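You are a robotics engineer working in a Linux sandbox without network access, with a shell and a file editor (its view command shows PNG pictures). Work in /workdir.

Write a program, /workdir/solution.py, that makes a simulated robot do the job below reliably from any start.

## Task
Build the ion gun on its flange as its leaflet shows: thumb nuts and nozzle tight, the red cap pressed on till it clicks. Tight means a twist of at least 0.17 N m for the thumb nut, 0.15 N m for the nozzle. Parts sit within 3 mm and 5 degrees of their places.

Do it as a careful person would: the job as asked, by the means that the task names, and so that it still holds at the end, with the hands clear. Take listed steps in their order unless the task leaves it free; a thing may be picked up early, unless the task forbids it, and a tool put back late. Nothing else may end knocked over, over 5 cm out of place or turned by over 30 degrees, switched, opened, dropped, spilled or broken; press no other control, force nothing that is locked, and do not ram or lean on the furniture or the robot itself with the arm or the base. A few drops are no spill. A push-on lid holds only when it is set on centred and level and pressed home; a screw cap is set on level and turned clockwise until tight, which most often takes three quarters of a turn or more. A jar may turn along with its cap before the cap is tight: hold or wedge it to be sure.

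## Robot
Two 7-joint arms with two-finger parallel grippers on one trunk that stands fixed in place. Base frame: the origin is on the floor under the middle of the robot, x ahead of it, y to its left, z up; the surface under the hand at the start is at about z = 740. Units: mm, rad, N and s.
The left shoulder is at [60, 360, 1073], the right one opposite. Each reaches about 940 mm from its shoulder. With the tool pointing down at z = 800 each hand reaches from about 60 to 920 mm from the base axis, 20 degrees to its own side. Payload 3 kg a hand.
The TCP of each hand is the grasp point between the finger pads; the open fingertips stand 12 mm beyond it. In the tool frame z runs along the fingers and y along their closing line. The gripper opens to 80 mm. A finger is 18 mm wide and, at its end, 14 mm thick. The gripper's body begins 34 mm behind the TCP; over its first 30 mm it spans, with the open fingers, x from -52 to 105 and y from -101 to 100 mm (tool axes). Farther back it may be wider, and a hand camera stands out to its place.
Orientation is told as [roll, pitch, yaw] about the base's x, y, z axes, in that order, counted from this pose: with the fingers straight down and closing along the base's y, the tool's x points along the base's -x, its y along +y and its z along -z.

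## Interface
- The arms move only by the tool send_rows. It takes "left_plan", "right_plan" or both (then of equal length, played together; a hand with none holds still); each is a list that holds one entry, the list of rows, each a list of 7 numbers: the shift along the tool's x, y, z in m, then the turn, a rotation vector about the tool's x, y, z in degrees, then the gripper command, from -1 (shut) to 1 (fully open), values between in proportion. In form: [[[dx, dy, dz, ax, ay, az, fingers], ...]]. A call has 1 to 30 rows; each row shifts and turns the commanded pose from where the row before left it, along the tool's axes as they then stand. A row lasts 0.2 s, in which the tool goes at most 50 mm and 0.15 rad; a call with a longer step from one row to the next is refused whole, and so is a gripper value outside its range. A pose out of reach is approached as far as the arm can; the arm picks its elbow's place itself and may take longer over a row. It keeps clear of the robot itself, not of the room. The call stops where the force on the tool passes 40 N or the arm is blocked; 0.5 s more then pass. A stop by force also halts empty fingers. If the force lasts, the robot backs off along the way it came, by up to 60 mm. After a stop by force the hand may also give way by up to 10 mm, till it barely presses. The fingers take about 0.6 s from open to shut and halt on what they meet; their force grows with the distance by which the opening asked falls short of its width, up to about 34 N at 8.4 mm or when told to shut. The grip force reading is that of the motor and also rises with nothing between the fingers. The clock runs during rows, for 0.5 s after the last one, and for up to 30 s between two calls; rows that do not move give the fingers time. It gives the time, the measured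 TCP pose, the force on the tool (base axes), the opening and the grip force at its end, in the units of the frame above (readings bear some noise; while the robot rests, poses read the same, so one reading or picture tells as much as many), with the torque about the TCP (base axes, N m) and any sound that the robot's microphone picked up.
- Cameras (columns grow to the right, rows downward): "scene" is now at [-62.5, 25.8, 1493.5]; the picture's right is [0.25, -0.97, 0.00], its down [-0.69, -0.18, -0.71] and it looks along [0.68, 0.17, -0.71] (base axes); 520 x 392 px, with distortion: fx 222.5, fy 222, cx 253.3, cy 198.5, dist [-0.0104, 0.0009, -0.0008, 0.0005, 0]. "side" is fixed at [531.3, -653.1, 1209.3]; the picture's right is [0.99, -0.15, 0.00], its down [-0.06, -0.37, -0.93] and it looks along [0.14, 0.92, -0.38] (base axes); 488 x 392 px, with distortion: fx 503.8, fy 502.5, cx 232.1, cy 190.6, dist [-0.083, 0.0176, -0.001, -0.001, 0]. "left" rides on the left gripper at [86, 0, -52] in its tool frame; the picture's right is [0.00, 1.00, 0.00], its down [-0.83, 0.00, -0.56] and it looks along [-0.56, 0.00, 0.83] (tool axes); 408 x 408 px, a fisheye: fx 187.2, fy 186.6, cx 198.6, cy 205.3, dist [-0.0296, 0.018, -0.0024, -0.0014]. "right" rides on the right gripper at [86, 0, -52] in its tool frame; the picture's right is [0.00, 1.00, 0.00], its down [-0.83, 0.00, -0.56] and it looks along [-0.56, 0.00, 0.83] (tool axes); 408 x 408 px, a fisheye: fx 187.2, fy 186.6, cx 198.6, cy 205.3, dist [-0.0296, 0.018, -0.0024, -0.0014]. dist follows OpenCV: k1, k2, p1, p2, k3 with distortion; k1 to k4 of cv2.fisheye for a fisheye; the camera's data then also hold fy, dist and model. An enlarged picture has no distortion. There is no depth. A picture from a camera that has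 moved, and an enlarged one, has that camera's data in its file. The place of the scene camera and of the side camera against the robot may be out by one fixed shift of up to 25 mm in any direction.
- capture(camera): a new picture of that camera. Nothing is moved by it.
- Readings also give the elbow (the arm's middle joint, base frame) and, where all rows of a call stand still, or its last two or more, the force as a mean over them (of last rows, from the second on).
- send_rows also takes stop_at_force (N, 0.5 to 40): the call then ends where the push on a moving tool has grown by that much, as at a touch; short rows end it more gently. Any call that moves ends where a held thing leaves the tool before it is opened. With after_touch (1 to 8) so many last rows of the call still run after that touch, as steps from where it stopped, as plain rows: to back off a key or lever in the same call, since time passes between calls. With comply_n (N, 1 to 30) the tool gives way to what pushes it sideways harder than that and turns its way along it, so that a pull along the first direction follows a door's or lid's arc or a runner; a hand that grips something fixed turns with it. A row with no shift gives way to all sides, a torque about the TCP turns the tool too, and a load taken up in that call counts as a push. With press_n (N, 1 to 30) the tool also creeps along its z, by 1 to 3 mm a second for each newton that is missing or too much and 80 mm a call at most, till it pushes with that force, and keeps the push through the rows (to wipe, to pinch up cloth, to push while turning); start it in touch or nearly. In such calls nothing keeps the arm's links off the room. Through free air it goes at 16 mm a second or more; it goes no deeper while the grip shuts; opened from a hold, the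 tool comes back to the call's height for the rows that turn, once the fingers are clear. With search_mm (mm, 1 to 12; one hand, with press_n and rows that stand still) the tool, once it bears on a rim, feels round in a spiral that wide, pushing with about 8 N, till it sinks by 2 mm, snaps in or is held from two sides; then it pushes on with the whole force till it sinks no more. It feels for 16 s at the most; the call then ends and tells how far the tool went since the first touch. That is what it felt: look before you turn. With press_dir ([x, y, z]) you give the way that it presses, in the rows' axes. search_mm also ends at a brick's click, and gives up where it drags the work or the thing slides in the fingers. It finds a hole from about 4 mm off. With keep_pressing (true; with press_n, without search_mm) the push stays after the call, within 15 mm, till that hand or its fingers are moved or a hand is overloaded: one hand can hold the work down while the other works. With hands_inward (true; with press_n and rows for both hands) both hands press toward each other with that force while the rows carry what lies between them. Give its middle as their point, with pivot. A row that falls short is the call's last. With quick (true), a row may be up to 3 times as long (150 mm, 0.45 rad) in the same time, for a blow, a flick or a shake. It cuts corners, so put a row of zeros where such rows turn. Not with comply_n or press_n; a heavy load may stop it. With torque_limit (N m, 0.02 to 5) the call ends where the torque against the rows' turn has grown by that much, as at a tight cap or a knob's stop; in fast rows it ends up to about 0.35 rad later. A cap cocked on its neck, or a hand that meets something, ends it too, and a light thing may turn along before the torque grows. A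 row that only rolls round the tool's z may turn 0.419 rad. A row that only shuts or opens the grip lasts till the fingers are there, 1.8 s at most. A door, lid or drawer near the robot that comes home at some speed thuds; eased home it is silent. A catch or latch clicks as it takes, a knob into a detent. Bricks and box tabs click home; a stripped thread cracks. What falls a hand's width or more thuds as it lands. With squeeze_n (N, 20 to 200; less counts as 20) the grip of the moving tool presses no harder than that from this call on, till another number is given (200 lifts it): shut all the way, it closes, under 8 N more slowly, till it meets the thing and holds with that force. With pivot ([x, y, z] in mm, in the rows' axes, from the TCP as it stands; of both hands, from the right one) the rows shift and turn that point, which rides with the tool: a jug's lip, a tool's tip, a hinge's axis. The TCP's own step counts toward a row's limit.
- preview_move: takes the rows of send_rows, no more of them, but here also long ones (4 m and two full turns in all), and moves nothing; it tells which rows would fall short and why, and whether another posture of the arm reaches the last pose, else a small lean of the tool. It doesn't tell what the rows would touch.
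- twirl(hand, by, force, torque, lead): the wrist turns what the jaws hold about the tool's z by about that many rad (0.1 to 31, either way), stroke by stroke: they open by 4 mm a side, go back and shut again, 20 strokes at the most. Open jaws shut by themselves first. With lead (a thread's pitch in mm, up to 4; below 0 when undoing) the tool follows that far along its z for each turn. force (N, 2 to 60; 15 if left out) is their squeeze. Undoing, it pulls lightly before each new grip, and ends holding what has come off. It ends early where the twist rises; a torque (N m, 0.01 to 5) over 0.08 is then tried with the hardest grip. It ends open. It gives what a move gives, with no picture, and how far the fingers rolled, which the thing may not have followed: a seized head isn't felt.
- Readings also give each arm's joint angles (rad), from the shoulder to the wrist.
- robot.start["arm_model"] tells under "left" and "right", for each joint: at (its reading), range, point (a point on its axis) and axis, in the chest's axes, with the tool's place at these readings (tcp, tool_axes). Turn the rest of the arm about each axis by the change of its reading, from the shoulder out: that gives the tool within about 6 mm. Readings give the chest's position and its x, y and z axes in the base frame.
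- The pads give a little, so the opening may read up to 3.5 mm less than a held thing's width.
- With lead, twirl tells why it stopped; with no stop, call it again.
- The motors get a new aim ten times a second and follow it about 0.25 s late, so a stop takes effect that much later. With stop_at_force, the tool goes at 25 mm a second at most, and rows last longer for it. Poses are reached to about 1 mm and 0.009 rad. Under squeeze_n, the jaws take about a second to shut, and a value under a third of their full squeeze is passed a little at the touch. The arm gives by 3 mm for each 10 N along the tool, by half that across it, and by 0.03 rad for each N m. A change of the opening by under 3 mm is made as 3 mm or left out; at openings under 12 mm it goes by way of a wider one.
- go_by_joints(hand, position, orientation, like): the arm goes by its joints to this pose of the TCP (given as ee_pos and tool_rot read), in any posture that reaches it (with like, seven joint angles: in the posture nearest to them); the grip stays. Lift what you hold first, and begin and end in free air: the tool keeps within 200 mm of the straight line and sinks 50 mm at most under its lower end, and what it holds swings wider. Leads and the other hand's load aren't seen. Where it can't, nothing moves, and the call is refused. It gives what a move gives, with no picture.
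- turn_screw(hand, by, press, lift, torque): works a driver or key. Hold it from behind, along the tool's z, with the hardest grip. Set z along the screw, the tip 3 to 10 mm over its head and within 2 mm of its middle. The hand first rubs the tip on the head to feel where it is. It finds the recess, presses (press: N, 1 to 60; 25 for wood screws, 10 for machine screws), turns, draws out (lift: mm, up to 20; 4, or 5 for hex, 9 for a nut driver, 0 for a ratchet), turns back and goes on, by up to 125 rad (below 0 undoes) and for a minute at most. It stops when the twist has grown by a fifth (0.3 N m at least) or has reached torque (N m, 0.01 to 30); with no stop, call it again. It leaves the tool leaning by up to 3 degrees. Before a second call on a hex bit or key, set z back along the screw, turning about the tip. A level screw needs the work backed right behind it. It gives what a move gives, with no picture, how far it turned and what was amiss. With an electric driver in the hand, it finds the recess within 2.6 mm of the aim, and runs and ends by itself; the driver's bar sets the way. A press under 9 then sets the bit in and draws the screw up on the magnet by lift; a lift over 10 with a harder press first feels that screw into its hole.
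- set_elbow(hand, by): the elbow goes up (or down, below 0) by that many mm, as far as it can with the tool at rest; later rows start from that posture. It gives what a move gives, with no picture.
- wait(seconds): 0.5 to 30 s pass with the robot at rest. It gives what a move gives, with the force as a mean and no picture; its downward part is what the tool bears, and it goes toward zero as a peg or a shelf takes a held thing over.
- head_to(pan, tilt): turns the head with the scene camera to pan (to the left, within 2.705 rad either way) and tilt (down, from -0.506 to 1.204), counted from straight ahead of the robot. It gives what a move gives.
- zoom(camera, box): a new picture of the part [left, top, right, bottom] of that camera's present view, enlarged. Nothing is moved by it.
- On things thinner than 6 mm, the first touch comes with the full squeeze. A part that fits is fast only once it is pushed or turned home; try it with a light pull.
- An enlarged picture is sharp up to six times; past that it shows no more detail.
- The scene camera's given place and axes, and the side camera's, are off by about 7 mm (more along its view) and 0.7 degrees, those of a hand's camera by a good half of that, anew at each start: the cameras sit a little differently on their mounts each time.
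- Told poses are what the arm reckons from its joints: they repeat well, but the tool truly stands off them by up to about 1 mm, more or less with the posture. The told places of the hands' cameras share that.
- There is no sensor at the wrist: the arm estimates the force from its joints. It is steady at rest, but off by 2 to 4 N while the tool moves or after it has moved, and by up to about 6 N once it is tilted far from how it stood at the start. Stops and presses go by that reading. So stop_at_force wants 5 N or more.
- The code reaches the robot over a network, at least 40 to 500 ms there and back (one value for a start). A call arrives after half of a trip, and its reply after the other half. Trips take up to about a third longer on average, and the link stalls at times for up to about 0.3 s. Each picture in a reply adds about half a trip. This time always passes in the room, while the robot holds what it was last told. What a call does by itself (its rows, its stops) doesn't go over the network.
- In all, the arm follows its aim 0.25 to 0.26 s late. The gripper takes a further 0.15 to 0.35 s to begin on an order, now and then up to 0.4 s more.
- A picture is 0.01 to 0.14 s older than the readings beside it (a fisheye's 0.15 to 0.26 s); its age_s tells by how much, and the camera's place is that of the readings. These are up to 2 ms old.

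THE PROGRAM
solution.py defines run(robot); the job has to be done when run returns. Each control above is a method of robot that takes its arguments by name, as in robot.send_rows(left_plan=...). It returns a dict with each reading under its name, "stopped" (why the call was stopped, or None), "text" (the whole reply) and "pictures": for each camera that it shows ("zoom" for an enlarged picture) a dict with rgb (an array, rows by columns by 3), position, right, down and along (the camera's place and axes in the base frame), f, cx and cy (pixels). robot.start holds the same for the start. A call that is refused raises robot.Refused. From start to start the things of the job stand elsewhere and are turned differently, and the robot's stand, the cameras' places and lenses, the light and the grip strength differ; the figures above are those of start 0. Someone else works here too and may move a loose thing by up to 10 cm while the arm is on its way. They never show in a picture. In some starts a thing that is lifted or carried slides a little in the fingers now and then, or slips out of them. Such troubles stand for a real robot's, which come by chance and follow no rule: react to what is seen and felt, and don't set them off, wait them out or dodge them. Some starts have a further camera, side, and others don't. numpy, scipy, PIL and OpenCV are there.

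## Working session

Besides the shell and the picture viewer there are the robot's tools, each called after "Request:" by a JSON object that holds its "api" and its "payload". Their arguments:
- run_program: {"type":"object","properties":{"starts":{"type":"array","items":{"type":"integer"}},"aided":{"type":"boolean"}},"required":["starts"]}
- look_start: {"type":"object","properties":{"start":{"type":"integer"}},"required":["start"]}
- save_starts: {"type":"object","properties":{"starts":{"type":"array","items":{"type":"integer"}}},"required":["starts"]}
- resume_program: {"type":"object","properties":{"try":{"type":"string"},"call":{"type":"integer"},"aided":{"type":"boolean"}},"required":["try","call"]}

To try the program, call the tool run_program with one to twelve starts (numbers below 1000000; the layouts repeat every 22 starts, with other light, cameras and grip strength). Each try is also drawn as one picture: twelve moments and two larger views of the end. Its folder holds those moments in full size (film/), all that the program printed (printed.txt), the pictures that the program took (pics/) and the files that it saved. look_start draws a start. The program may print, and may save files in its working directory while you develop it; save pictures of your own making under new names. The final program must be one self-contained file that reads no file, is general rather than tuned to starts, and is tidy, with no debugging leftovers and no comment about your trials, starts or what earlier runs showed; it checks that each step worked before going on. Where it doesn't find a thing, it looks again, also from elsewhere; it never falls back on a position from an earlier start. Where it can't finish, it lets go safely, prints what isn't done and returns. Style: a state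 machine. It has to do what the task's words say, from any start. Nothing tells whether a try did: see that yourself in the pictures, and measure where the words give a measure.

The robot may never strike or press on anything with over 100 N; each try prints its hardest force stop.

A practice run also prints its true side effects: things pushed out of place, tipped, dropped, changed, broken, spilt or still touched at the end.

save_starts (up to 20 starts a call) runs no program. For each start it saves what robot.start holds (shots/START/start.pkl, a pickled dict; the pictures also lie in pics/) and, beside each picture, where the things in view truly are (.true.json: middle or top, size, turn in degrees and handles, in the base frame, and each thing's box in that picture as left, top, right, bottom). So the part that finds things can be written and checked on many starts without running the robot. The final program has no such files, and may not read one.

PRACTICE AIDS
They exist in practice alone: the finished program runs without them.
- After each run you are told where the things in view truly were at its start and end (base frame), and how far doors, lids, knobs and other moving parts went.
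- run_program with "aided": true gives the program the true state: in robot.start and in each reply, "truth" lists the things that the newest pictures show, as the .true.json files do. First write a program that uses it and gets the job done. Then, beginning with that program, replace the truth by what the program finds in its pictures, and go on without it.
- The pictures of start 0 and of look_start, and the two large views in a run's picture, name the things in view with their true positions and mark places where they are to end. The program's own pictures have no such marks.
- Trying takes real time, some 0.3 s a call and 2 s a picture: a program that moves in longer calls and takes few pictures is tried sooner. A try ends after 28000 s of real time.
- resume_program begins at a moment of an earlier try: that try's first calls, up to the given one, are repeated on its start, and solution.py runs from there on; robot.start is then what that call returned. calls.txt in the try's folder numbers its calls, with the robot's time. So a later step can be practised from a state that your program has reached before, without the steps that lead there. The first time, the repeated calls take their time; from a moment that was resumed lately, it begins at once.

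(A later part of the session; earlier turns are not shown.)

```bash
cd /workdir; cat src/g_job.py
```

```text
# --------------------------------------------------------------------------- the job

TOUCH = 15          # the force that ends a guarded move
FIRM_PUSH = 34      # the hardest push on the cap
PITCH = 1.0         # of the threads


class Job:
    """The state machine. Each state is a method that returns the next one, or None at the end."""
    SETBACKS, SURVEYS, MOVES = 10, 3, 10    # at the most, for one part

    def __init__(self, robot):
        self.robot, self.bench = robot, Bench()
        self.hands = [Hand(robot, "left"), Hand(robot, "right")]
        self.hand = self.hands[0]       # the one at work; the other is parked
        self.thing = self.plan = None
        self.lost_at = None             # about where a thing went astray
        self.held_at = None             # where the fingers last felt the part
        self.bad_takes = []             # poses in which they failed to get it
        self.calibrated = self.holding = False
        self.at_seat = self.fast = False    # whether the part was left at its seat, and made fast there
        self.rise = 0.0                 # how far over its seat it was last seen
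        self.setbacks = self.surveys = self.moves = 0

    @property
    def to_do(self):
        return LEAFLET[len(self.bench.built):]

    @property
    def seat(self):
        return self.to_do[0]

    @property
    def kinds(self):
        return list(dict.fromkeys(seat.kind for seat in self.to_do))

    def run(self, state):
        while state:
            try:
                state = state()
            except (Trouble, self.robot.Refused) as trouble:
                print(f"Setback: {trouble}")
                self.setbacks += 1
                if self.setbacks <= self.SETBACKS + 3:
                    state = self.recover
                else:
                    state = None if state == self.finish else self.finish
        self.report()

    # ---- helpers

    def use(self, hand):
        for other in self.hands:
            if other is not hand:
                other.park(self.bench.travel_z)
        self.hand = hand

    def nearest_hand(self, point):
        pose = Pose(point + 100 * UP)
        return min(self.hands, key=lambda hand: max(hand.strain(pose), 0.5) + 0.3 * (hand is not self.hand))

    def views_of(self, point, radius, distance=175):
        self.use(self.nearest_hand(point))
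        views = spread_views(self.hand, self.bench, point, radius, 3, distance)
        if len(views) < 2:
            raise Trouble("found no way to look at a place from two sides")
        return views

    def look_round(self, point, radius, distance, doubted=()):
        """Looks at a place from several sides, and renews what is known of the things there."""
        bench = self.bench
        views = self.views_of(point, radius + 22, distance)
        near = [thing for thing in bench.loose if np.linalg.norm((thing.middle - point)[:2]) < radius]
        others = [thing for thing in bench.loose if thing not in near]
        offsets = np.arange(-radius, radius + 1, 1.0 if radius < 80 else 2.0)
        found = bench.detect(views, self.kinds, point + grid(offsets, offsets, [0])[:, :, 0], near, others, doubted)
        bench.loose = others + found
        return found

    def feasible(self, plans):
        """The first plan that its arm can follow from end to end, and that has not failed already."""
        height = self.bench.travel_z
        for plan in islice(plans, 30):
            if all(plan.take.apart(pose) > 20 for pose in self.bad_takes):
                self.use(plan.hand)
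                onward = plan.take.at_height(height), plan.put.at_height(height), plan.put
                if plan.hand.route(plan.take, height, *onward):
                    return plan
        return None

    def lift(self):
        """Takes the hand straight up, slowly at first."""
        hand, height = self.hand, self.bench.travel_z
        if hand.pose.pos[2] < height - 20:
            hand.move(hand.pose.shifted(16 * UP), step=8.1)
        hand.move(hand.pose.at_height(max(hand.pose.pos[2], height)))
        if np.linalg.norm(hand.frame.pos - hand.aim.pos) > 1.5:
            hand.resync()

    def check_grip(self):
        name, width = self.plan.thing.kind.name, self.hand.width
        if not -3.5 < width - self.plan.width < 1.5:
            raise Trouble(f"the fingers are {width:.1f} mm apart, which doesn't fit the {name}")
        self.held_at = self.hand.frame.pos

    def let_go(self, slack):
        self.hand.set_gap(self.plan.width + slack)
        self.holding = False
        self.lift()

    def report(self):
        for seat in self.to_do:
            print(f"Not done: {seat.kind.name}")
        if not self.to_do:
            print("The ion gun is built.")

    # ---- finding the parts

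    def survey(self):
        """Photographs the whole bench, from other places each time."""
        bench, shots = self.bench, {}
        self.surveys += 1
        ahead, aside = [(0, 0), (40, 60), (-30, -50)][(self.surveys - 1) % 3]
        for hand, stations in zip(self.hands, ((160, 320, 480, 640), (0, -160, -320, -480))):
            self.use(hand)
            shots[hand] = []
            for y in np.array(stations) + aside:
                hand.gap = hand.WIDE
                path = hand.route(Pose(np.array([630.0 + ahead, y, 1020]), 0, 0.1), bench.travel_z)
                if path:
                    hand.move(*path)
                    shots[hand] += [hand.shoot(np.array([x, y + side, bench.mat_z]), radius)
                                    for x, radius in ((575, 135), (795, 135)) for side in (-80, 80)]
            hand.balance(shots[hand])
        if not self.calibrated:
            bench.find_flange([hand.view(shot) for hand in self.hands for shot in shots[hand]])
            self.calibrate()
        views = [hand.view(shot) for hand in self.hands for shot in shots[hand]]
        bench.find_table(views)
        bench.loose = bench.detect(views, self.kinds, bench.plane(), bench.loose)
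        return self.choose

    def calibrate(self):
        bench = self.bench
        for hand in sorted(self.hands, key=lambda hand: -hand.strain(Pose(bench.flange.pos + 100 * UP))):
            self.use(hand)
            shots = []
            for pose in telling_viewpoints(hand, bench, 8):
                path = hand.route(pose, bench.flange.pos[2] + LOOK_HEIGHT)
                if path:
                    hand.move(*path)
                    shots.append(hand.shoot(bench.flange.pos, 70))
            bench.flange = bench.kit = calibrate(hand, bench, shots)
        self.calibrated = True

    def choose(self):
        """Picks the thing to work on: of the kind that is due, and as easy to take as can be."""
        if not self.to_do:
            return self.finish
        things = [thing for thing in self.bench.loose if thing.kind is self.seat.kind]
        if not things:
            return self.search
        if self.thing not in things or self.thing.failures > min(thing.failures for thing in things):
            self.thing = max(things, key=lambda thing: thing.match - 0.2 * thing.frame.tilt - thing.failures)
        return self.decide if self.thing.inspected else self.inspect

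    def search(self):
        """Looks for a missing part: where one went astray, among the doubtful things, then everywhere."""
        if self.lost_at is not None:
            point, self.lost_at = self.lost_at, None
            self.look_round(np.r_[point[:2], self.bench.mat_z], 115, 240)
            return self.choose
        loose, wanted = self.bench.loose, [seat.kind for seat in self.to_do]
        surplus = [thing for thing in loose if not thing.inspected
                   and sum(other.kind is thing.kind for other in loose) > wanted.count(thing.kind)]
        if surplus:
            self.thing = min(surplus, key=lambda thing: thing.match + (thing.kind.colour != self.seat.kind.colour))
            return self.inspect
        return self.survey if self.surveys < self.SURVEYS else self.finish

    def inspect(self):
        """Has a close look at the chosen thing, to be sure what it is and how it lies."""
        bench, old = self.bench, self.thing
        bench.loose.remove(old)
        self.lost_at = old.middle
        found = self.look_round(old.middle, max(32, old.kind.shape.size), 175, [old])
        away = [np.linalg.norm((thing.middle - old.middle)[:2]) for thing in found]
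        for thing, distance in zip(found, away):
            thing.inspected = distance < 20
        same = [k for k, thing in enumerate(found) if thing.kind is old.kind]
        if same:
            self.thing = found[min(same, key=away.__getitem__)]
            self.thing.failures, self.thing.turns_left = old.failures, old.turns_left
        elif old.match > 0.6 and not any(thing.inspected for thing in found):
            return self.search
        self.lost_at = None
        return self.choose

    # ---- handling them

    def decide(self):
        """Plans the next step with the thing. With no good way to take it, it or a neighbour is moved elsewhere."""
        hands, bench, thing, seat = self.hands, self.bench, self.thing, self.seat
        self.moves += 1
        if self.moves > self.MOVES + self.setbacks:
            return self.finish
        for turns_left in sorted({thing.turns_left - 1, 2}):
            self.plan = self.feasible(plans_toward(hands, bench, thing, seat, turns_left))
            if self.plan:
                return self.take
        near = neighbours(bench, thing)
        in_the_way = [other for other in near if any(plans_toward(hands, bench.with_loose(other), thing, seat))]
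        movable = dict.fromkeys([thing] * bool(thing.failures) + in_the_way + [thing] + near)
        for other, anyhow in product(movable, (False, True)):
            if not other.inspected:
                self.thing = other
                return self.inspect
            self.plan = self.feasible(moving_plans(hands, bench, other, hands, anyhow=anyhow, away_from=thing))
            if self.plan:
                return self.take
        thing.failures += 1
        self.bad_takes.clear()
        raise Trouble(f"found no way to take the {thing.kind.name}")

    def take(self):
        bench, plan, hand = self.bench, self.plan, self.hand
        thing = self.thing = plan.thing
        hand.gap = plan.gap
        hand.travel(plan.take.shifted((thing.skin[:, 2].max() + 28 - plan.take.pos[2]) * UP), bench.travel_z)
        self.bad_takes.append(plan.take)
        shift = bench.confirm(thing, hand.look(thing.middle, thing.kind.shape.size + 10))
        if shift is None:
            raise Trouble(f"the {thing.kind.name} is not seen where it was")
        hand.move(plan.take.shifted(shift), step=8, stop_at_force=TOUCH)
        hand.set_gap(0, squeeze_n=200)
        if not plan.by_sides and hand.width > 6:
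            plan.width = hand.width     # the part may have turned in the fingers
        self.check_grip()
        self.bad_takes.pop()
        seen = hand.frame.inverse() @ thing.frame.shifted(shift)
        plan.held = squared(thing.kind, seen) if plan.by_sides else seen
        self.holding, self.thing = True, None
        bench.loose.remove(thing)
        self.lift()
        self.check_grip()
        return self.aim if plan.seat else self.set_down

    def set_down(self):
        bench, plan, hand = self.bench, self.plan, self.hand
        kind, back = plan.thing.kind, plan.put is plan.take
        hand.travel(plan.put.at_height(bench.travel_z), bench.travel_z)
        self.check_grip()
        spot = np.r_[(plan.put.frame @ plan.held)(kind.shape.middle)[:2], bench.mat_z]
        radius, carried = kind.shape.size + 16, Thing(kind, hand.frame @ plan.held)
        if not back and not bench.is_bare(spot, radius, hand.look(spot, radius + 10), carried):
            self.lost_at = spot
            raise Trouble("the spot for setting down is no longer free")
        hand.move(plan.put.shifted(18 * UP))
        self.check_grip()
        hand.feel(plan.put, step=4, stop_at_force=8)
        self.thing = replace(at_rest(bench, kind, hand.frame @ plan.held), match=1.0, failures=plan.thing.failures,
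                             turns_left=plan.turns_left)
        bench.loose.append(self.thing)
        self.let_go(LET_GO if back else 14)
        return self.inspect if self.lost_at is None else self.search

    # ---- building

    def over_seat(self, height):
        """The pose that holds the part upright over its seat, with its foot at this height."""
        plan, flange = self.plan, self.bench.flange
        yaw = plan.put.yaw
        if plan.seat.kind.plate:
            heading = (upright_at(plan.held, flange.pos, yaw).frame @ plan.held).heading
            yaw += wrap(flange.heading - heading, 120 * DEG)
        return upright_at(plan.held, self.bench.seated(plan.seat, height).pos, yaw)

    def lowest_foot(self):
        """The least height of the held part's foot at which the hand still clears the rods."""
        tips = self.over_seat(0).frame(box_corners(gripper_boxes(self.plan.width)[:2]))[..., 2].min()
        return self.seat.lowest + self.bench.flange.pos[2] - tips

    def foot(self):
        """The height of the held part's foot over the flange."""
        return self.bench.flange.local(self.hand.frame(self.plan.held.pos))[2]

    def lower(self, height):
        """Goes straight down until the part's foot is at this height, or is held up."""
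        hand = self.hand
        hand.feel(hand.pose.at_height(self.over_seat(height).pos[2]), step=4, lag=12, stop_at_force=TOUCH)
        self.check_grip()

    def sight_part(self):
        """How far over its seat the hand's camera shows the part from where it is; None if it doesn't."""
        bench, seat = self.bench, self.seat
        return bench.rise(seat, [self.hand.look(bench.seated(seat).pos + 10 * UP, seat.kind.shape.size + 18)])

    def aim(self):
        """Measures the flange and the part in the fingers, both with the arm as it will come down."""
        bench, plan, hand, seat = self.bench, self.plan, self.hand, self.seat
        hand.travel(plan.put.at_height(bench.travel_z), bench.travel_z)
        self.check_grip()
        if not bench.sight_flange(hand.look(bench.flange.pos, 62), [(seat.kind.shape, hand.frame @ plan.held)]):
            print("The flange is hard to see from here.")
        top = max([ROD_TOP] + [other.home + other.kind.shape.height for other in bench.built])
        self.at_seat, self.rise = True, seat.entry - seat.home
        hand.move(self.over_seat(top + 12))
        self.check_grip()
        plan.held = measure_held(hand, seat.kind, plan.held)
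        lowest = self.over_seat(max(seat.home, self.lowest_foot()))
        if room(bench, lowest, plan.width + LET_GO, bench.obstacles(lowest.pos), lifts=range(0, 90, 10)) <= 0:
            raise Trouble(f"the {seat.kind.name} has slid too far in the fingers")
        hand.move(self.over_seat(top + 6), step=15)
        hand.move(self.over_seat(seat.entry + 3), step=15, stop_at_force=TOUCH)
        return self.insert

    def insert(self):
        """Brings the part down onto its mate, as far as the hand can go."""
        hand, seat = self.hand, self.seat
        end = max(seat.home + max(0.3, seat.driven - 1.2), self.lowest_foot())
        hand.sounds = ""
        self.lower(end)
        if self.foot() > max(end + 2.5, seat.entry - 3):
            hand.find_hole()
            self.lower(end)
        if self.foot() > end + (4.5 if seat.clicks else 3.2):
            raise Trouble(f"the {seat.kind.name} did not go on")
        if seat.driven:
            return self.press if seat.clicks else self.tighten
        self.let_go(LET_GO)
        return self.verify

    def tighten(self):
        """Screws the part down, stroke by stroke, until the wrist has twice felt the twist that is asked.

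        Each time the fingers then turn on until they slip; their squeeze is limited to spare the thread.
        """
        bench, plan, hand, seat = self.bench, self.plan, self.hand, self.seat
        rise, felt = min(self.rise + 0.5, seat.driven), []
        start, span = hand.sweep()
        self.holding = False
        while not self.fast and len(felt) < 7:
            centred = Pose(bench.seated(seat, seat.home + max(rise, 0) + seat.tips[0] + 11.5).pos, hand.pose.yaw)
            if not hand.gap and (hand.pose.apart(centred) > 4 or not 0 < start - hand.pose.yaw < span - 1):
                hand.set_gap(plan.width + 8)
            if hand.gap:
                if hand.pose.apart(centred) > 1.1:
                    hand.move(centred, step=4)
                hand.play(hand.rolling(hand.pose.yaw - start) + hand.gripping(0), squeeze_n=32)
            self.check_grip()
            if rise < 0:
                felt.append(hand.meets_twist(1.1 * seat.twist))
            angle, step = (0.6, 0.13) if any(felt[-1:]) else (hand.pose.yaw - start + span, hand.ROLL)
            hand.play(hand.rolling(angle, step) + hand.gripping(plan.width + 8))
            rise -= PITCH * angle / (2 * np.pi)
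            self.fast = sum(felt[-3:]) > 1
        self.lift()
        return self.verify

    def press(self):
        """Presses the held part on, no harder than the fingers can without slipping."""
        hand = self.hand
        hand.press(min(FIRM_PUSH, 0.85 * hand.squeeze))
        self.fast = hand.heard_click
        self.let_go(LET_GO)
        return self.verify

    def push_home(self):
        """Presses on the top of a part that has not clicked yet."""
        bench, seat = self.bench, self.seat
        top = bench.seated(seat, seat.home + seat.driven + seat.kind.shape.height).pos
        for hand, pose in pushing_poses(self.hands, bench, top)[self.setbacks // 2:]:
            self.use(hand)
            if hand.route(pose.at_height(bench.travel_z), bench.travel_z, pose.shifted(-20 * UP)):
                break
        else:
            raise Trouble(f"found no way to press on the {seat.kind.name}")
        hand.set_gap(0)
        hand.travel(pose.at_height(bench.travel_z), bench.travel_z)
        hand.move(pose.shifted(4 * UP), step=15, stop_at_force=TOUCH)
        hand.move(pose, step=2)
        hand.press(FIRM_PUSH)
        self.fast = hand.heard_click
        self.lift()
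        hand.set_gap(hand.WIDE)
        return self.verify

    def verify(self):
        """Checks that the part sits on its seat; in doubt, from several sides."""
        bench, seat = self.bench, self.seat
        name, self.rise = seat.kind.name, self.sight_part()
        if self.rise is None or abs(self.rise) > 1.5:
            views = self.views_of(bench.seated(seat).pos + 10 * UP, seat.kind.shape.size + 40)
            self.rise = bench.rise(seat, views)
        if self.rise is None:
            self.at_seat, self.fast, self.lost_at = False, False, bench.flange.pos
            raise Trouble(f"the {name} is not on its seat")
        if self.rise > 2 or (seat.driven and not self.fast):
            self.setbacks += 1
            print(f"The {name} is not home yet.")
            if self.setbacks > self.SETBACKS:
                return self.finish
            return self.push_home if seat.clicks and self.rise < seat.driven + 2 else self.regrip
        bench.built.append(seat)
        print(f"Fitted: {name}")
        self.at_seat = self.fast = False
        self.setbacks = self.surveys = self.moves = 0
        self.bad_takes.clear()
        if self.hand.cramped:
            self.hand.park(bench.travel_z)
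        return self.choose

    def regrip(self):
        """Takes hold of a part that sits on its mate, but is not home."""
        plan, seat = self.plan, self.seat
        self.use(plan.hand)
        hand, pose = self.hand, self.over_seat(max(seat.home + self.rise, self.lowest_foot()))
        hand.gap = plan.width + LET_GO
        hand.travel(pose.at_height(self.bench.travel_z), self.bench.travel_z)
        hand.move(pose, step=8, stop_at_force=TOUCH)
        hand.set_gap(0)
        self.check_grip()
        self.holding, self.fast = True, False
        return self.tighten if seat.twist else self.insert

    # ---- setbacks, and the end

    def recover(self):
        """Gets the hand clear after a setback, and goes on from how things then stand."""
        hand, plan = self.hand, self.plan
        if self.holding and hand.width < 3:
            print(f"The {plan.thing.kind.name} has slipped out of the fingers.")
            self.holding, self.lost_at = False, (self.held_at + hand.frame.pos) / 2
        if not self.holding and not hand.gap:
            hand.set_gap(max(hand.width, plan.width) + LET_GO)
        self.lift()
        giving_up = self.setbacks > self.SETBACKS
        if self.holding:
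            if plan.seat and self.setbacks % 2 and not giving_up:
                return self.aim
            self.plan, self.at_seat = replace(plan, put=plan.take, seat=None, width=hand.width), False
            return self.set_down
        if giving_up:
            return self.finish
        if self.at_seat:
            return self.verify
        if self.bench.table is None:
            return self.survey
        if self.lost_at is not None:
            return self.search
        return self.inspect if self.thing in self.bench.loose else self.choose

    def finish(self):
        """Gently sets down what is still in the fingers, and takes both hands clear."""
        if self.holding:
            self.hand.feel(self.hand.pose.at_height(self.bench.table_z + 15), step=5, stop_at_force=8)
            self.let_go(LET_GO)
        for hand in self.hands:
            hand.park(self.bench.travel_z)
        return None


def run(robot):
    job = Job(robot)
    job.run(job.survey)
```

```bash
cd /workdir; cat src/f_plan.py
```

```text
# --------------------------------------------------------------------------- planning

LOOK_HEIGHT = 115.0     # of the TCP over the flange, where the empty hand clears the finished gun


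def viewpoints(hand, bench, point, distances):
    """Poses within reach from which the hand's camera sees the point."""
    poses = []
    for yaw, pitch, off, distance in product(np.arange(-180, 106, 15) * DEG * hand.outward, (-0.45, -0.2, 0.05, 0.3),
                                             (-0.55, -0.2, 0.15), distances):
        rot = tool_rot(yaw, pitch)
        ray = rot @ CAMERA.rot @ (0, np.sin(off), np.cos(off))
        pose = Pose(point - distance * ray - rot @ CAMERA.pos, yaw, pitch)
        if ray[2] < -0.6 and pose.pos[2] > bench.flange.pos[2] + LOOK_HEIGHT and hand.strain(pose) < 0.8:
            poses.append(pose)
    return poses


def telling_viewpoints(hand, bench, count):
    """The viewpoints of the flange that together tell most about how the camera sits on its mount."""
    poses = viewpoints(hand, bench, bench.flange.pos, (190, 250, 330))
    marks, slopes = FLANGE.points[::16], []
    for pose in poses:
        view = View(np.zeros((1, 1)), pose.frame @ CAMERA, 1000, (0, 0))
        moved = [view.project(misplaced(bench.flange, step, view)(marks)) for step in np.diag(MOUNT_LEEWAY) * 1e-3]
        slope = (np.array(moved) - view.project(bench.flange(marks))).reshape(len(moved), -1) * 1e3
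        slopes.append(slope @ slope.T)
    chosen, known = [], np.eye(len(MOUNT_LEEWAY))
    while poses and len(chosen) < count:
        best = np.argmax([np.linalg.slogdet(known + slope)[1] for slope in slopes])
        chosen.append(poses.pop(best))
        known = known + slopes.pop(best)
    return sorted(chosen, key=lambda pose: -pose.yaw * hand.outward)


def spread_views(hand, bench, point, radius, count, distance=175):
    """Views of the point, past the gun and from well apart, with little turning of the wrist."""
    poses = [pose for pose in viewpoints(hand, bench, point, (distance, 1.35 * distance))
             if np.linalg.norm((point - bench.flange.pos)[:2]) < 60
             or not GUN.hides(bench.flange.local(point[None]), bench.flange.local(pose.frame(CAMERA.pos)))[0]]
    rays = np.array([point - pose.frame(CAMERA.pos) for pose in poses]).reshape(-1, 3)
    yaws = np.array([pose.yaw for pose in poses])
    merit = -np.array([0.2 * abs(pose.pitch) + 0.2 * hand.strain(pose) for pose in poses])
    merit -= np.linalg.norm(rays, axis=1) / 400 + np.abs(unit(rays)[:, 2] + 0.8)
    views, apart = [], np.full(len(poses), 0.75)
    for _ in range(min(len(poses), count + 8)):
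        best = np.argmax(merit + apart - 0.15 * np.abs(yaws - hand.pose.yaw))
        merit[best] = -np.inf
        path = hand.route(poses[best], bench.flange.pos[2] + LOOK_HEIGHT)
        if path:
            hand.move(*path)
            views.append(hand.look(point, radius))
            apart = np.minimum(apart, np.linalg.norm(unit(rays) - unit(rays[best]), axis=1))
        else:
            merit -= 0.5 * (np.abs(yaws - yaws[best]) < 0.3)
        if len(views) == count:
            break
    return views


def clearance(frame, boxes, points):
    """The distance from the boxes, which ride on the frame, to the nearest point; 30 at the most."""
    local = frame.local(points)
    local = local[((local > boxes[:, :3].min(0) - 30) & (local < boxes[:, 3:].max(0) + 30)).all(1)][:, None]
    beyond = np.maximum(boxes[:, :3] - local, local - boxes[:, 3:]).astype(np.float32)
    return float((np.linalg.norm(np.maximum(beyond, 0), axis=2) + np.minimum(beyond.max(2), 0)).min(initial=30))


def room(bench, pose, gap, points, own=None, lifts=(0, 12)):
    """How clear of the points the hand stays as it comes down to the pose; 0 if it meets the floor or `own`."""
    frame, boxes = pose.frame, gripper_boxes(gap)
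    corners = frame(box_corners(boxes).reshape(-1, 3))
    if (corners[:, 2] - bench.floor(corners)).min() < 0.9 or (own is not None and clearance(frame, boxes, own) < 0.7):
        return 0.0
    points, least = points[points[:, 2] > corners[:, 2].min() - 6], np.inf
    for lift in lifts:
        if least > 0:
            least = min(least, clearance(frame.shifted(lift * UP), boxes, points))
    return least


def pinch(point, yaw, pitch, tip, offset=0.0):
    """The pose with the pads' middle `offset` past the point and their lowest corner at the height `tip`."""
    middle = np.r_[point[:2], tip + 9 * (np.cos(pitch) + abs(np.sin(pitch)))] + polar(offset, yaw)
    return Pose(middle - 3 * tool_rot(yaw, pitch)[:, 2], yaw, pitch)


def squared(kind, held):
    """A part's frame in the tool once the fingers have shut on its sides."""
    middle = kind.shape.middle
    return nudged(held, middle, -held(middle) * (0, 1, 0), np.cross(held.axis, unit(held.axis * (1, 0, 1))))


def upright_pitch(held):
    return float(np.arctan2(held.axis[0], -held.axis[2]))


def upright_at(held, foot, yaw):
    """The pose that holds the part upright with its foot at this place."""
    pitch = upright_pitch(held)
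    return Pose(foot - tool_rot(yaw, pitch) @ held.pos, yaw, pitch)


@dataclass(eq=False)
class Plan:
    """How to take a thing, and where to bring it: to its seat, or to a free spot if it has none."""
    hand: Hand
    thing: Thing
    take: Pose
    held: Frame         # the thing in the tool's frame
    width: float        # of the thing between the fingers
    gap: float          # to which the fingers open round it
    cost: float
    put: Pose = None
    seat: Seat = None
    by_sides: bool = True
    turns_left: int = 0     # quarter turns until the thing stands upright, once it is put down


ENOUGH_ROOM = 1.2
NEARBY = 130.0                      # a thing within this distance of another may be in the hand's way
SLACKS, LET_GO = (9.0, 5.0), 5.0    # by which the fingers open wider than a part: to take it, and at its seat
PITCHES = np.array([-33, -22, -10, 0, 15, 32, 38, 43, 48]) * DEG


def tight(clear):
    return 6 / max(clear, 0.1)


def effort(strain):
    return 2 * strain + 6 * strain ** 20


def roomy_gap(bench, pose, width, points, own):
    """The opening with which the hand best gets round a thing, and the cost of that; (None, inf) if it can't."""
    for slack in SLACKS:
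        clear = room(bench, pose, width + slack, points, own)
        if clear > ENOUGH_ROOM:
            return width + slack, tight(clear) + 0.6 * (SLACKS[0] - slack)
    return None, np.inf


def fitting_plans(hands, bench, thing, seat):
    """The ways to bring an upright part straight to its seat, best first."""
    kind, plans = thing.kind, []
    if thing.frame.tilt > 7 * DEG:
        return plans
    width, own = 2 * kind.grip[0], thing.skin
    around, gun = bench.obstacles(thing.middle, thing), bench.obstacles(bench.flange.pos, thing)
    for rank, (tip, pitch, offset) in enumerate(product(seat.tips, np.array(seat.pitches) * DEG, seat.offsets)):
        if len(plans) > 60 and rank >= len(seat.offsets) * len(seat.pitches):
            break
        grip = pinch(np.zeros(3), 0, pitch, tip, offset).frame.inverse()
        foot = bench.flange(np.r_[seat.at, max(seat.home, seat.lowest - tip)])
        takes, puts = [], []
        for step in range(24):
            for hand in hands:
                for yaw in hand.yaws(bench.flange.heading + step * 15 * DEG):
                    put = upright_at(grip, foot, yaw)
                    strain = max(hand.strain(put), hand.strain(put.at_height(bench.travel_z)))
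                    if strain < 0.98:
                        puts.append((hand, step, put, strain))
                for yaw in hand.yaws(thing.frame.heading * kind.plate + step * 15 * DEG):
                    lean = np.arctan2(thing.frame.axis @ polar(1, yaw), thing.frame.axis[2])
                    middle = tool_rot(yaw, pitch + lean) @ grip(kind.shape.middle)
                    take = Pose(thing.middle - middle, yaw, pitch + lean)
                    if hand.strain(take) < 0.95:
                        takes.append((hand, step, take, hand.strain(take)))
        at_seat = {step: room(bench, put, width + LET_GO, gun, lifts=range(0, 90, 10))
                   for step, put in {step: put for _, step, put, _ in puts}.items()}
        if max(at_seat.values(), default=0) <= ENOUGH_ROOM:
            continue
        at_thing = {step: roomy_gap(bench, take, width, around, own)
                    for step, take in {step: take for _, step, take, _ in takes}.items()}
        for hand, step, take, strain in takes:
            gap, cost = at_thing[step]
            ends = [(tight(at_seat[end]) + effort(far) + 0.3 * abs(put.yaw - take.yaw), put)
                    for other, end, put, far in puts
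                    if other is hand and at_seat[end] > ENOUGH_ROOM and not (kind.plate and (end - step) % 8)]
            if gap and ends:
                more, put = min(ends, key=lambda end: end[0])
                cost += more + effort(strain) + 0.25 * rank + 0.3 * abs(offset) + hand.pose.apart(take) / 500
                plans.append(Plan(hand, thing, take, squared(kind, take.frame.inverse() @ thing.frame), width, gap,
                                  cost, put, seat))
    return sorted(plans, key=lambda plan: plan.cost)


def setting_down(kind, held):
    """The pitch at which to set a held part down, the cost of that, and the quarter turns that are then left to do.

    The part is stood upright if the wrist gets near enough to that, else laid on its side,
    from where the next hold stands it up.
    """
    upright = upright_pitch(held)
    goals = [(upright, 0), (upright + np.pi, 0 if kind.either_way else 2), (upright + np.pi / 2, 1),
             (upright - np.pi / 2, 1)]
    options = []
    for goal, left in goals[:1] if kind.plate else goals:
        pitch = np.clip(wrap(goal), PITCHES[0], PITCHES[-1])
        short = abs(wrap(goal) - pitch) / DEG
        options.append((pitch, 12 * left + (short / 7) ** 2 + abs(pitch) + 100 * (short > 18), left))
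    return min(options, key=lambda option: option[1])


def side_grip(thing, take):
    """(pose, thing in the tool, width, cost) of a grip on the thing's band; None if the pads miss too much of it."""
    radius, bottom, top = thing.kind.grip
    held = take.frame.inverse() @ thing.frame
    x, _, z = held(np.outer(np.linspace(bottom, top, 41), UP)).T
    contact = ((np.abs(x) < 8.2) & (z > -5.2) & (z < 11.2)).mean() * (top - bottom)
    if contact < 4.5:
        return None
    return take, squared(thing.kind, held), 2 * radius, 20 * abs(held.axis[1]) + 0.8 * max(0, 9 - contact)


def any_grip(thing, take):
    """The same for a grip on whatever lies between the pads; None if that tapers, so that it would be squeezed out."""
    points = take.frame.local(thing.frame(thing.kind.shape.fine_skin))
    depth = 9 - np.abs(points[:, ::2] - (0, 3)).max(1)
    inner, between, outer = (points[depth > margin] for margin in (1.5, 0, -1.5))
    if len(inner) < 40 or (taper := np.ptp(outer[:, 1]) - np.ptp(inner[:, 1])) > 1.8:
        return None
    low, high = between[:, 1].min(), between[:, 1].max()
    near, far = (between[np.abs(between[:, 1] - end) < 0.6].mean(0) for end in (low, high))
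    askew, off_centre = np.arccos(unit(far - near)[1]), np.linalg.norm((near + far)[::2] / 2 - (0, 3))
    take = take.shifted(take.frame.rot[:, 1] * (low + high) / 2)
    return take, take.frame.inverse() @ thing.frame, high - low, 3 + 3 * taper + 20 * askew + 0.7 * off_centre


def holds(hands, bench, thing, anyhow):
    """The ways to take a thing in order to set it down better, without regard to what stands round it.

    It is taken by its sides or its ends, or else `anyhow`. Each way's `put` is meant for a spot at the origin.
    """
    kind, frame = thing.kind, thing.frame
    band = frame(np.mean(kind.grip[1:]) * UP)
    lying = np.arctan2(frame.axis[1], frame.axis[0])
    yaws = np.r_[lying, lying + np.pi, bench.kit.heading + np.arange(24) * 15 * DEG]
    ways = [(yaw, any_grip if anyhow else side_grip, band) for yaw in yaws
            if anyhow or abs(frame.axis @ polar(1, yaw + np.pi / 2)) < 0.14]
    if abs(frame.tilt - np.pi / 2) < 20 * DEG:
        ways += [(lying + quarter, any_grip, thing.middle) for quarter in (np.pi / 2, -np.pi / 2)]
    floor = bench.floor(thing.middle[None])[0]
    tips = [tip for tip in floor + np.arange(-10.5, 24, 2.4) if bench.table_z + 1 < tip < thing.skin[:, 2].max() - 3]
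    plans = []
    for (yaw, gripped, point), pitch in product(ways, PITCHES):
        arms = [(hand, way) for hand in hands for way in hand.yaws(yaw) if hand.strain(Pose(point, way, pitch)) < 1.3]
        for offset, tip in product((0, 3, -3, 6, -6, 9, -9) + (11.5, -11.5) * anyhow, tips if arms else ()):
            grip = gripped(thing, pinch(point, yaw, pitch, tip, offset))
            if not grip:
                continue
            take, held, width, cost = grip
            put_pitch, more, left = setting_down(kind, held) if gripped is side_grip else (pitch, 12 + abs(pitch), 1)
            rot = tool_rot(0, put_pitch)
            lowest = (held(kind.shape.corners) @ rot[2]).min()
            drop = max(0.4, 1.6 + lowest - (GRIPPER_CORNERS @ rot[2]).min())
            if drop > 7 or more > 100:
                continue
            put = Pose(np.r_[-(rot @ held(kind.shape.middle))[:2], drop - lowest], 0, put_pitch)
            cost += more + 0.7 * drop + abs(pitch) + 0.02 * offset ** 2
            for hand, way in arms:
                pose = Pose(take.pos, way, pitch)
                if (strain := hand.strain(pose)) < 1:
                    total = cost + effort(strain) + hand.pose.apart(pose) / 500
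                    plans.append(Plan(hand, thing, pose, held, width, 0, total, put, None, gripped is side_grip, left))
    return sorted(plans, key=lambda plan: plan.cost)


def free_spots(bench, thing, mover, takers, away_from):
    """Places on the mat where the mover can set a thing down and one of the takers can get it, best first."""
    spots = bench.kit(grid(np.arange(-120, 121, 12), np.arange(-300, 301, 12), [-FLANGE_HEIGHT]).reshape(-1, 3))
    if away_from:
        spots = spots[np.linalg.norm(spots - away_from.middle, axis=1) > NEARBY + 10]
    points = np.vstack([bench.kit(FITTINGS.skin)] + [other.skin for other in bench.loose if other is not thing])
    free = np.minimum(cKDTree(points[:, :2]).query(spots[:, :2])[0], depth_inside(bench.mat, spots) - 5)
    free -= thing.kind.shape.size
    from_gun = np.linalg.norm(spots - bench.flange.pos, axis=1)
    good, costs = (free > 6) & (from_gun > 105), []
    for spot, clear, away in zip(spots[good], free[good], from_gun[good]):
        pose = Pose(spot + 20 * UP)
        strain = max(mover.strain(pose), min(hand.strain(pose) for hand in takers))
        costs.append(150 / clear + 3 * effort(strain) + 0.15 * max(0, 135 - away) + spot[0] / 100
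                     + np.linalg.norm(spot - thing.middle) / 300)
    chosen = []
    for spot in spots[good][np.argsort(costs)]:
        if len(chosen) < 8 and all(np.linalg.norm(spot - other) > 35 for other in chosen):
            chosen.append(spot)
    return chosen


def at_rest(bench, kind, frame):
    """Where a part that is let go at this frame settles."""
    shape = kind.shape
    frame = nudged(frame, shape.middle, np.zeros(3), wrap(frame.tilt, np.pi / 2) * unit(np.cross(frame.axis, UP)))
    if kind.either_way and frame.axis[2] < -0.5:
        frame = Frame(frame.pos)
    return Thing(kind, frame.shifted((bench.floor(frame(shape.middle)) - frame(shape.corners)[:, 2].min()) * UP))


def strain_to_stand(hands, thing):
    """The least strain with which a hand can take a lying part so as to stand it up."""
    heading = np.arctan2(thing.frame.axis[1], thing.frame.axis[0])
    ways = [(heading, PITCHES[-1]), (heading + np.pi, PITCHES[0])]
    ways += [(yaw + np.pi, pitch) for yaw, pitch in ways if thing.kind.either_way]
    return min(hand.strain(Pose(thing.middle, way, pitch)) for yaw, pitch in ways for hand in hands
               for way in hand.yaws(yaw))


def placed(hands, bench, plan, spot):
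    """The plan with the best pose over the spot for letting go, or None."""
    points, options = bench.obstacles(spot, plan.thing), []
    for yaw in np.arange(-210, 121, 30) * DEG * plan.hand.outward:
        put = Pose(spot + turn_z(yaw) @ plan.put.pos, yaw, plan.put.pitch)
        strain = max(plan.hand.strain(put), plan.hand.strain(put.at_height(bench.travel_z)))
        if strain < 0.9 and (clear := room(bench, put, plan.width + 14, points)) > 4:
            settled = at_rest(bench, plan.thing.kind, put.frame @ plan.held)
            onward = strain_to_stand(hands, settled) if plan.turns_left == 1 else 0
            if onward < 1:
                options.append((3 * tight(clear) + 3 * strain + 6 * onward + 0.3 * abs(yaw - plan.take.yaw), put))
    return replace(plan, put=min(options, key=lambda option: option[0])[1]) if options else None


def moving_plans(hands, bench, thing, fitters, turns_left=2, anyhow=False, away_from=None):
    """The ways to bring a thing to a free spot with no more than so many quarter turns left to do, best first."""
    around, own, plans = bench.obstacles(thing.middle, thing), thing.skin, []
    for plan in holds(hands, bench, thing, anyhow):
        if len(plans) > 5 and plan.cost > sorted(other.cost for other in plans)[5]:
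            break
        if plan.turns_left <= turns_left:
            plan.gap, cost = roomy_gap(bench, plan.take, plan.width, around, own)
            plan.cost += cost
            plans += [plan] * bool(plan.gap)
    plans = sorted(plans, key=lambda plan: plan.cost)[:6]
    spots = {(hand, left): free_spots(bench, thing, hand, hands if left else fitters, away_from)
             for hand, left in {(plan.hand, plan.turns_left) for plan in plans}}
    pairs = [(plan.cost + rank, plan, spot) for plan in plans
             for rank, spot in enumerate(spots[plan.hand, plan.turns_left])]
    return filter(None, (placed(hands, bench, *pair[1:]) for pair in sorted(pairs, key=lambda pair: pair[0])))


def plans_toward(hands, bench, thing, seat, turns_left=2):
    """The next steps that bring a thing to its seat, best first. A move counts if there is a way on from its end."""
    yield from fitting_plans(hands, bench, thing, seat)[:12]
    if turns_left < 0:
        return
    over_seat = Pose(bench.seated(seat, seat.home + 20).pos, 0, seat.pitches[0] * DEG)
    fitters = [hand for hand in hands if hand.strain(over_seat) <= max(0.95, min(h.strain(over_seat) for h in hands))]
    for plan in islice(moving_plans(hands, bench, thing, fitters, turns_left), 4 + 4 * turns_left):
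        moved = at_rest(bench, thing.kind, plan.put.frame @ plan.held)
        if any(plans_toward(hands, bench.with_loose(thing, moved), moved, seat, plan.turns_left - 1)):
            yield plan


def neighbours(bench, thing):
    near = sorted((other for other in bench.loose if other is not thing),
                  key=lambda other: np.linalg.norm(other.middle - thing.middle))
    return [other for other in near[:4] if np.linalg.norm(other.middle - thing.middle) < NEARBY]


def pushing_poses(hands, bench, top):
    """(hand, pose) pairs in which the shut fingertips' lower edge bears on a point beside the plates, best first."""
    gun, boxes, options = bench.obstacles(top), gripper_boxes(0), []
    inward = np.arctan2(*(bench.flange.pos - top)[1::-1])
    for pitch, offset in product(np.array([-45, -41, -37, -33, 45, 50]) * DEG, (0, 1, 2, 3, 4)):
        yaw = inward + np.pi * (pitch > 0)
        edge = tool_rot(yaw, pitch) @ (-np.sign(pitch) * boxes[0, 3], 0, boxes[0, 5])
        pose = Pose(top - polar(offset, inward) - edge, yaw, pitch)
        if room(bench, pose, 0, gun, lifts=range(-3, 90, 4)) > ENOUGH_ROOM:
            poses = [(hand, Pose(pose.pos, way, pitch)) for hand in hands for way in hand.yaws(yaw)]
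            options += [(offset + 3 * hand.strain(way) + hand.pose.apart(way) / 200, hand, way)
                        for hand, way in poses if hand.strain(way) < 1]
    return [option[1:] for option in sorted(options, key=lambda option: option[0])]
```

```bash
cd /workdir; cat src/c_vision.py; cat dev/build.sh; cat dev/lib.py | head -60
```

```text
# --------------------------------------------------------------------------- pictures

CAMERA = Frame(np.array([86.0, 0, -52]), np.array([[0, -0.827, -0.562], [1, 0, 0], [0, -0.562, 0.827]]))

# Colours as (log red/green, log blue/green), after a white balance on the green table.
TABLE_TINT, MAT_TINT = np.array([-0.165, -0.21]), np.array([-0.30, 0.32])
TINTS = {
    "grey": [(0.03, -0.09), (0.0, -0.02), (0.05, -0.16)],
    "black": [(0.02, -0.05)],
    "pink": [(0.33, 0.0), (0.32, 0.14), (0.55, 0.03)],
    "brown": [(0.3, -0.35), (0.26, -0.18), (0.14, -0.33), (0.42, -0.62)],
    "copper": [(0.58, -0.65), (0.5, -0.45), (0.8, -0.95)],
    "brass": [(0.24, -0.95), (0.19, -0.7), (0.28, -1.25), (0.3, -1.6)],
    "red": [(1.3, -0.15), (1.05, 0.0), (1.6, -0.1)],
}


def sample(image, uv):
    uv = np.asarray(uv, np.float32)
    flat = uv.reshape(-1, 2)
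    padded = np.zeros((-(-len(flat) // 1024) * 1024, 2), np.float32)
    padded[:len(flat)] = flat
    values = cv2.remap(image, padded.reshape(-1, 1024, 2), None, cv2.INTER_LINEAR)
    return values.reshape(len(padded), -1)[:len(flat)].reshape(uv.shape[:-1] + image.shape[2:])


def tint_of(rgb):
    logs = np.log(np.maximum(rgb, 0) + 4)
    return logs[..., ::2] - logs[..., 1:2]


class View:
    """A picture without distortion, with its camera."""

    def __init__(self, rgb, frame, f, centre, known=None):
        self.rgb, self.frame, self.f, self.centre = rgb, frame, f, np.asarray(centre, float)
        self.known = np.ones(rgb.shape[:2], np.float32) if known is None else known
        self._worked_out = {}

    def without(self, mask):
        """The same view, with the masked pixels counted as unknown."""
        if not mask.any():
            return self
        view = View(self.rgb, self.frame, self.f, self.centre, (self.known * (1 - mask)).astype(np.float32))
        view._worked_out = self._worked_out
        return view

    def project(self, points):
        local = self.frame.local(points)
        return self.centre + self.f * local[..., :2] / np.maximum(local[..., 2:], 1e-3)

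    def scale(self, point):
        return self.f / self.frame.local(point)[2]

    def floor_points(self, z):
        """Where each pixel's ray comes down to this height."""
        pixels = grid(np.arange(self.known.shape[0]), np.arange(self.known.shape[1]))[..., ::-1]
        rays = np.dstack([(pixels - self.centre) / self.f, np.ones(self.known.shape)]) @ self.frame.rot.T
        return self.frame.pos + rays * (self.frame.pos[2] - z) / np.maximum(-rays[..., 2:], 1e-3)

    def frames(self, point):
        uv = self.project(point)
        return (uv > 0).all() and (uv < self.known.shape[::-1]).all()

    def shows(self, points):
        return sample(self.known, self.project(points)) > 0.2

    def silhouette(self, hulls, offset=(0, 0), size=None):
        mask = np.zeros(self.rgb.shape[:2] if size is None else (size, size), np.float32)
        for hull in hulls:
            if self.frame.local(hull)[:, 2].min() > 1:
                corners = np.clip((self.project(hull) - offset) * 8, -2e5, 2e5).astype(np.int32)
                cv2.fillConvexPoly(mask, cv2.convexHull(corners), 1.0, shift=3)
        return mask

    def patch(self, point, radius, scale):
        """The part round a point, as a camera aimed at it would see it with `scale` pixels a mm."""
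        along = unit(point - self.frame.pos)
        down = unit(np.cross(along, self.frame.rot[:, 0]))
        frame = Frame(self.frame.pos, np.stack([np.cross(down, along), down, along], 1))
        half, f = int(np.ceil(radius * scale)), scale * np.linalg.norm(point - self.frame.pos)
        source = np.array([[self.f, 0, self.centre[0]], [0, self.f, self.centre[1]], [0, 0, 1]])
        warp = source @ self.frame.rot.T @ frame.rot @ np.linalg.inv([[f, 0, half], [0, f, half], [0, 0, 1]])
        shrink = self.scale(point) / scale
        rgb = cv2.GaussianBlur(self.rgb, (0, 0), 0.4 * shrink) if shrink > 1.3 else self.rgb
        size = (2 * half + 1,) * 2
        rgb = cv2.warpPerspective(rgb, warp, size, flags=cv2.INTER_CUBIC | cv2.WARP_INVERSE_MAP,
                                  borderMode=cv2.BORDER_REPLICATE)
        known = cv2.warpPerspective(self.known, warp, size, flags=cv2.INTER_LINEAR | cv2.WARP_INVERSE_MAP)
        return View(rgb, frame, f, (half, half), known)

    def edges(self):
        """Per pixel: (cos, sin) of twice the edge's direction, each up to 1, and the edge's squared contrast."""
        if "edges" not in self._worked_out:
            image = cv2.GaussianBlur(np.sqrt(np.maximum(self.rgb, 0) + 8), (0, 0), 1.0)
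            image = 2 * image - image.mean(2, keepdims=True)
            gx, gy = (cv2.Sobel(image, cv2.CV_32F, *d, scale=1 / 8) for d in ((1, 0), (0, 1)))
            xx, xy, yy = (gx * gx).sum(2), (gx * gy).sum(2), (gy * gy).sum(2)
            power = xx + yy
            floor = max(0.03, 6 * np.median(power))
            self._worked_out["edges"] = np.dstack([(xx - yy) / (power + floor), 2 * xy / (power + floor), power])
        return self._worked_out["edges"]

    def ground(self):
        """How far each pixel's tint is from the table's and from the mat's."""
        tint = tint_of(cv2.GaussianBlur(self.rgb, (0, 0), 0.7))
        return np.linalg.norm(tint - TABLE_TINT, axis=2), np.linalg.norm(tint - MAT_TINT, axis=2)

    def evidence(self, colour):
        """1 where a pixel has a part's colour, -1 where it is table or mat, in between for other things."""
        if colour not in self._worked_out:
            rgb = cv2.GaussianBlur(self.rgb, (0, 0), 0.7)
            tint = tint_of(rgb)
            span = MAT_TINT - TABLE_TINT
            share = np.clip((tint - TABLE_TINT) @ span / (span @ span), 0, 1)
            off_ground = np.linalg.norm(tint - TABLE_TINT - share[..., None] * span, axis=2) / (1 + 0.7 * share)
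            solid = np.clip((off_ground - 0.06) / 0.07, 0, 1)
            off = np.min([np.linalg.norm(tint - t, axis=2) / (0.11 + 0.12 * np.hypot(*t)) for t in TINTS[colour]], 0)
            own = np.clip(1.8 - off, 0, 1)
            if colour in ("grey", "black"):
                dark = np.clip((85 - rgb.mean(2)) / 20, 0, 1)
                own *= dark if colour == "black" else 1 - 0.7 * dark
            self._worked_out[colour] = (solid * (0.6 + 1.4 * own) - 1).astype(np.float16)
        return self._worked_out[colour] * self.known ** 2


def strokes(shape, frame, view, covers=(), grain=False):
    """The shape's edges in a view: own points, pixels, unit normals and lengths in pixels."""
    points, tangents = shape.outline(frame.local(view.frame.pos), grain)
    for cover, where in covers:
        seen = ~cover.hides(where.local(frame(points)), where.local(view.frame.pos))
        points, tangents = points[seen], tangents[seen]
    uv = view.project(frame(points))
    along = view.project(frame(points + tangents)) - uv
    return points, uv, unit(along[:, ::-1] * (1, -1)), np.linalg.norm(along, axis=1)


def doubled(normals):
    return np.stack([normals[:, 0] ** 2 - normals[:, 1] ** 2, 2 * normals[:, 0] * normals[:, 1]], 1)


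EDGE_PRICE, AREA_WORTH, GRAIN_WORTH = 0.3, 0.15, 0.3


def search(shape, colour, views, frames, shifts, scale, covers=()):
    """Tries each frame at each of its shifts. Returns (score, frame) for each one's best shift, best first."""
    centre = np.mean([frame(shape.middle) for frame in frames], 0)
    half = int(np.ceil(1.15 * shape.size * scale)) + 2
    spread = max(np.linalg.norm(frame(shape.middle) - centre) for frame in frames)
    spread += np.linalg.norm(shifts, axis=1).max() + 2
    totals = np.zeros((len(frames), len(shifts)))
    for view in views:
        patch = view.patch(centre, half / scale + spread, scale)
        area = patch.evidence(colour) * AREA_WORTH / scale ** 2 if colour else np.zeros_like(patch.known)
        known = cv2.GaussianBlur(patch.known, (0, 0), 1.0)
        image = np.dstack([patch.edges()[..., :2] * known[..., None], known, area]).astype(np.float32)
        for total, frame in zip(totals, frames):
            middle = frame(shape.middle)
            corner = patch.project(middle) - half
            template = np.zeros((2 * half + 1, 2 * half + 1, 4), np.float32)
            for grain, worth, price in ((False, 1, EDGE_PRICE), (True, GRAIN_WORTH, 0)):
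                _, uv, normals, lengths = strokes(shape, frame, patch, covers, grain)
                u, v = np.clip(np.round(uv - corner).astype(int), 0, 2 * half).T
                terms = np.column_stack([worth * doubled(normals), np.full(len(uv), -price), np.zeros(len(uv))])
                np.add.at(template, (v, u), terms * lengths[:, None] / scale)
            if colour:
                template[..., 3] = patch.silhouette([frame(h) for h in shape.hulls], corner, 2 * half + 1)
            total += sample(cv2.matchTemplate(image, template, cv2.TM_CCORR), patch.project(middle + shifts) - half)
    found = [(total.max() / len(views), frame.shifted(shifts[total.argmax()])) for total, frame in zip(totals, frames)]
    return sorted(found, key=lambda item: -item[0])


def refine(shape, views, place, leeway, reaches, covers=()):
    """Pulls the shape's edges onto those of the pictures.

    place(values, view) gives the shape's frame; each value is expected within its `leeway`
    of zero. Each round looks for edges as many mm away as its entry in `reaches` says.
    """
    leeway = np.asarray(leeway, float)
    values = np.zeros(len(leeway))
    for reach in reaches:
        normal_matrix, pull = np.diag(leeway ** -2), -values * leeway ** -2
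        for view in views:
            frame = place(values, view)
            points, uv, normals, lengths = strokes(shape, frame, view, covers)
            if not len(points):
                continue
            scale = view.scale(frame(shape.middle))
            span = max(reach * scale, 1.5)
            steps = np.arange(-np.ceil(2 * span) - 1, np.ceil(2 * span) + 2) / 2
            edges = sample(view.edges(), uv[:, None] + steps[:, None] * normals[:, None])
            facing = np.maximum((edges[..., :2] * doubled(normals)[:, None]).sum(2), 0)
            contrast = np.sqrt(edges[..., 2])
            peak = (contrast[:, 1:-1] >= contrast[:, :-2]) & (contrast[:, 1:-1] > contrast[:, 2:])
            merit = peak * (facing ** 2 * contrast ** 0.5 * np.exp(-(steps / span) ** 2))[:, 1:-1]
            row, best = np.arange(len(uv)), merit.argmax(1) + 1
            before, at, after = (contrast[row, best + k] for k in (-1, 0, 1))
            miss = (steps[best] + 0.25 * (after - before) / np.maximum(2 * at - before - after, 1e-6)) / scale
            weight = (merit.max(1) > 0) * facing[row, best] ** 2 * lengths / scale * sample(view.known, uv)
            weight /= (0.3 + 0.6 / scale) ** 2 * (1 + (miss / (0.5 * span / scale)) ** 2)
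            slopes = np.stack([((view.project(place(values + 1e-3 * step, view)(points)) - uv) * normals).sum(1)
                               for step in np.diag(leeway)], 1) / (1e-3 * leeway * scale)
            normal_matrix += slopes.T @ (slopes * weight[:, None])
            pull += slopes.T @ (weight * np.where(weight > 0, miss, 0))
        values = values + np.linalg.solve(normal_matrix, pull)
    return values


def judge(shape, colour, views, frame, covers=()):
    """How much of the pictures the shape explains there, and the share of its edges that they show."""
    score = shown = length = 0.0
    for view in views:
        scale = view.scale(frame(shape.middle))
        for grain in (False, True):
            _, uv, normals, lengths = strokes(shape, frame, view, covers, grain)
            if not len(uv):
                continue
            lengths = lengths / scale * sample(view.known, uv)
            strength = (sample(view.edges(), uv)[:, :2] * doubled(normals)).sum(1)
            score += lengths @ (GRAIN_WORTH * strength if grain else strength - EDGE_PRICE)
            if not grain:
                shown, length = shown + lengths @ strength, length + lengths.sum()
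        if colour:
            inside = view.silhouette([frame(hull) for hull in shape.hulls])
            score += AREA_WORTH * (inside * view.evidence(colour)).sum() / scale ** 2
    return score / len(views), shown / max(length, 1e-6)


def nudged(frame, about, shift, spin):
    """The frame turned by `spin` about its own point `about`, then shifted."""
    rot = turn(spin) @ frame.rot
    return Frame(frame(about) + shift - rot @ about, rot)


#!/bin/bash
# build.sh [extra files]: core into dev/core.py, core + extras into solution.py
cd /workdir; cat src/*.py > dev/core.py; cat dev/core.py "$@" > solution.py; python3 -m py_compile solution.py
from core import *
import core, pickle,time,sys,json,glob,os
np.set_printoptions(precision=2,suppress=True,linewidth=170)
class Rb: pass
def truth(s):
    best=[]
    for f in glob.glob(f'/workdir/shots/{s}/pics/*.true.json'):
        d=json.load(open(f)); d=d if isinstance(d,list) else d.get('things',d)
        for t in d:
            if not any(t['name']==b['name'] and np.linalg.norm(np.array(t['centre'])-b['centre'])<2 for b in best): best.append(t)
    return best
def load(s,run='009'):
    D=pickle.load(open(f'/workdir/runs/{run}_start{s}/survey.pkl','rb'))
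    r=Rb(); r.start=D['start']; H={k:Hand(r,k) for k in('left','right')}; b=Bench()
    cf=f'/tmp/cal_{run}_{s}.pkl'
    for k,h in H.items(): h.balance(D['S'][k])
    if os.path.exists(cf):
        c=pickle.load(open(cf,'rb'))
        for k,h in H.items(): h.mount=Frame(*c[k])
        b.flange=b.kit=Frame(*c['flange'])
    else:
        views=[h.view(x) for k,h in H.items() for x in D['S'][k]]
        b.find_flange(views)
        F={k:calibrate(h,b,D['C'][k]) for k,h in H.items()}
        b.flange=b.kit=F['left']
        pickle.dump(dict({k:(h.mount.pos,h.mount.rot) for k,h in H.items()},flange=(b.flange.pos,b.flange.rot)),open(cf,'wb'))
    views=[h.view(x) for k,h in H.items() for x in D['S'][k]]
    b.find_table(views)
    return D,H,b,views
def draw(view,things,zoom=1,col=(255,0,255),label=True):
    im=np.clip(view.rgb,0,255).astype(np.uint8); im=cv2.resize(im,None,fx=zoom,fy=zoom,interpolation=cv2.INTER_CUBIC)
    for t in things:
        shape,frame,name=(t.kind.shape,t.frame,t.kind.name) if hasattr(t,'kind') else (t[0],t[1],'')
        _,uv,_,_=strokes(shape,frame,view)
        for u,v in ((uv+.5)*zoom-.5).round().astype(int):
            if 0<=u<im.shape[1] and 0<=v<im.shape[0]: im[v,u]=col
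        if label and len(uv) and name!='peg':
            u,v=((uv.max(0)+.5)*zoom).astype(int); cv2.putText(im,name[:6],(int(u),int(v)),0,0.4,(255,255,0),1)
    return im
def save(path,ims,cols):
    h=max(i.shape[0] for i in ims); w=max(i.shape[1] for i in ims); rows=-(-len(ims)//cols)
    out=np.zeros((rows*h,cols*w,3),np.uint8)
    for k,i in enumerate(ims): out[k//cols*h:k//cols*h+i.shape[0],k%cols*w:k%cols*w+i.shape[1]]=i
    cv2.imwrite(path,out[...,::-1])
KINDS=list(dict.fromkeys(s.kind for s in LEAFLET)); COUNT={k:sum(s.kind is k for s in LEAFLET) for k in KINDS}; KN={k.name:k for k in KINDS}
```

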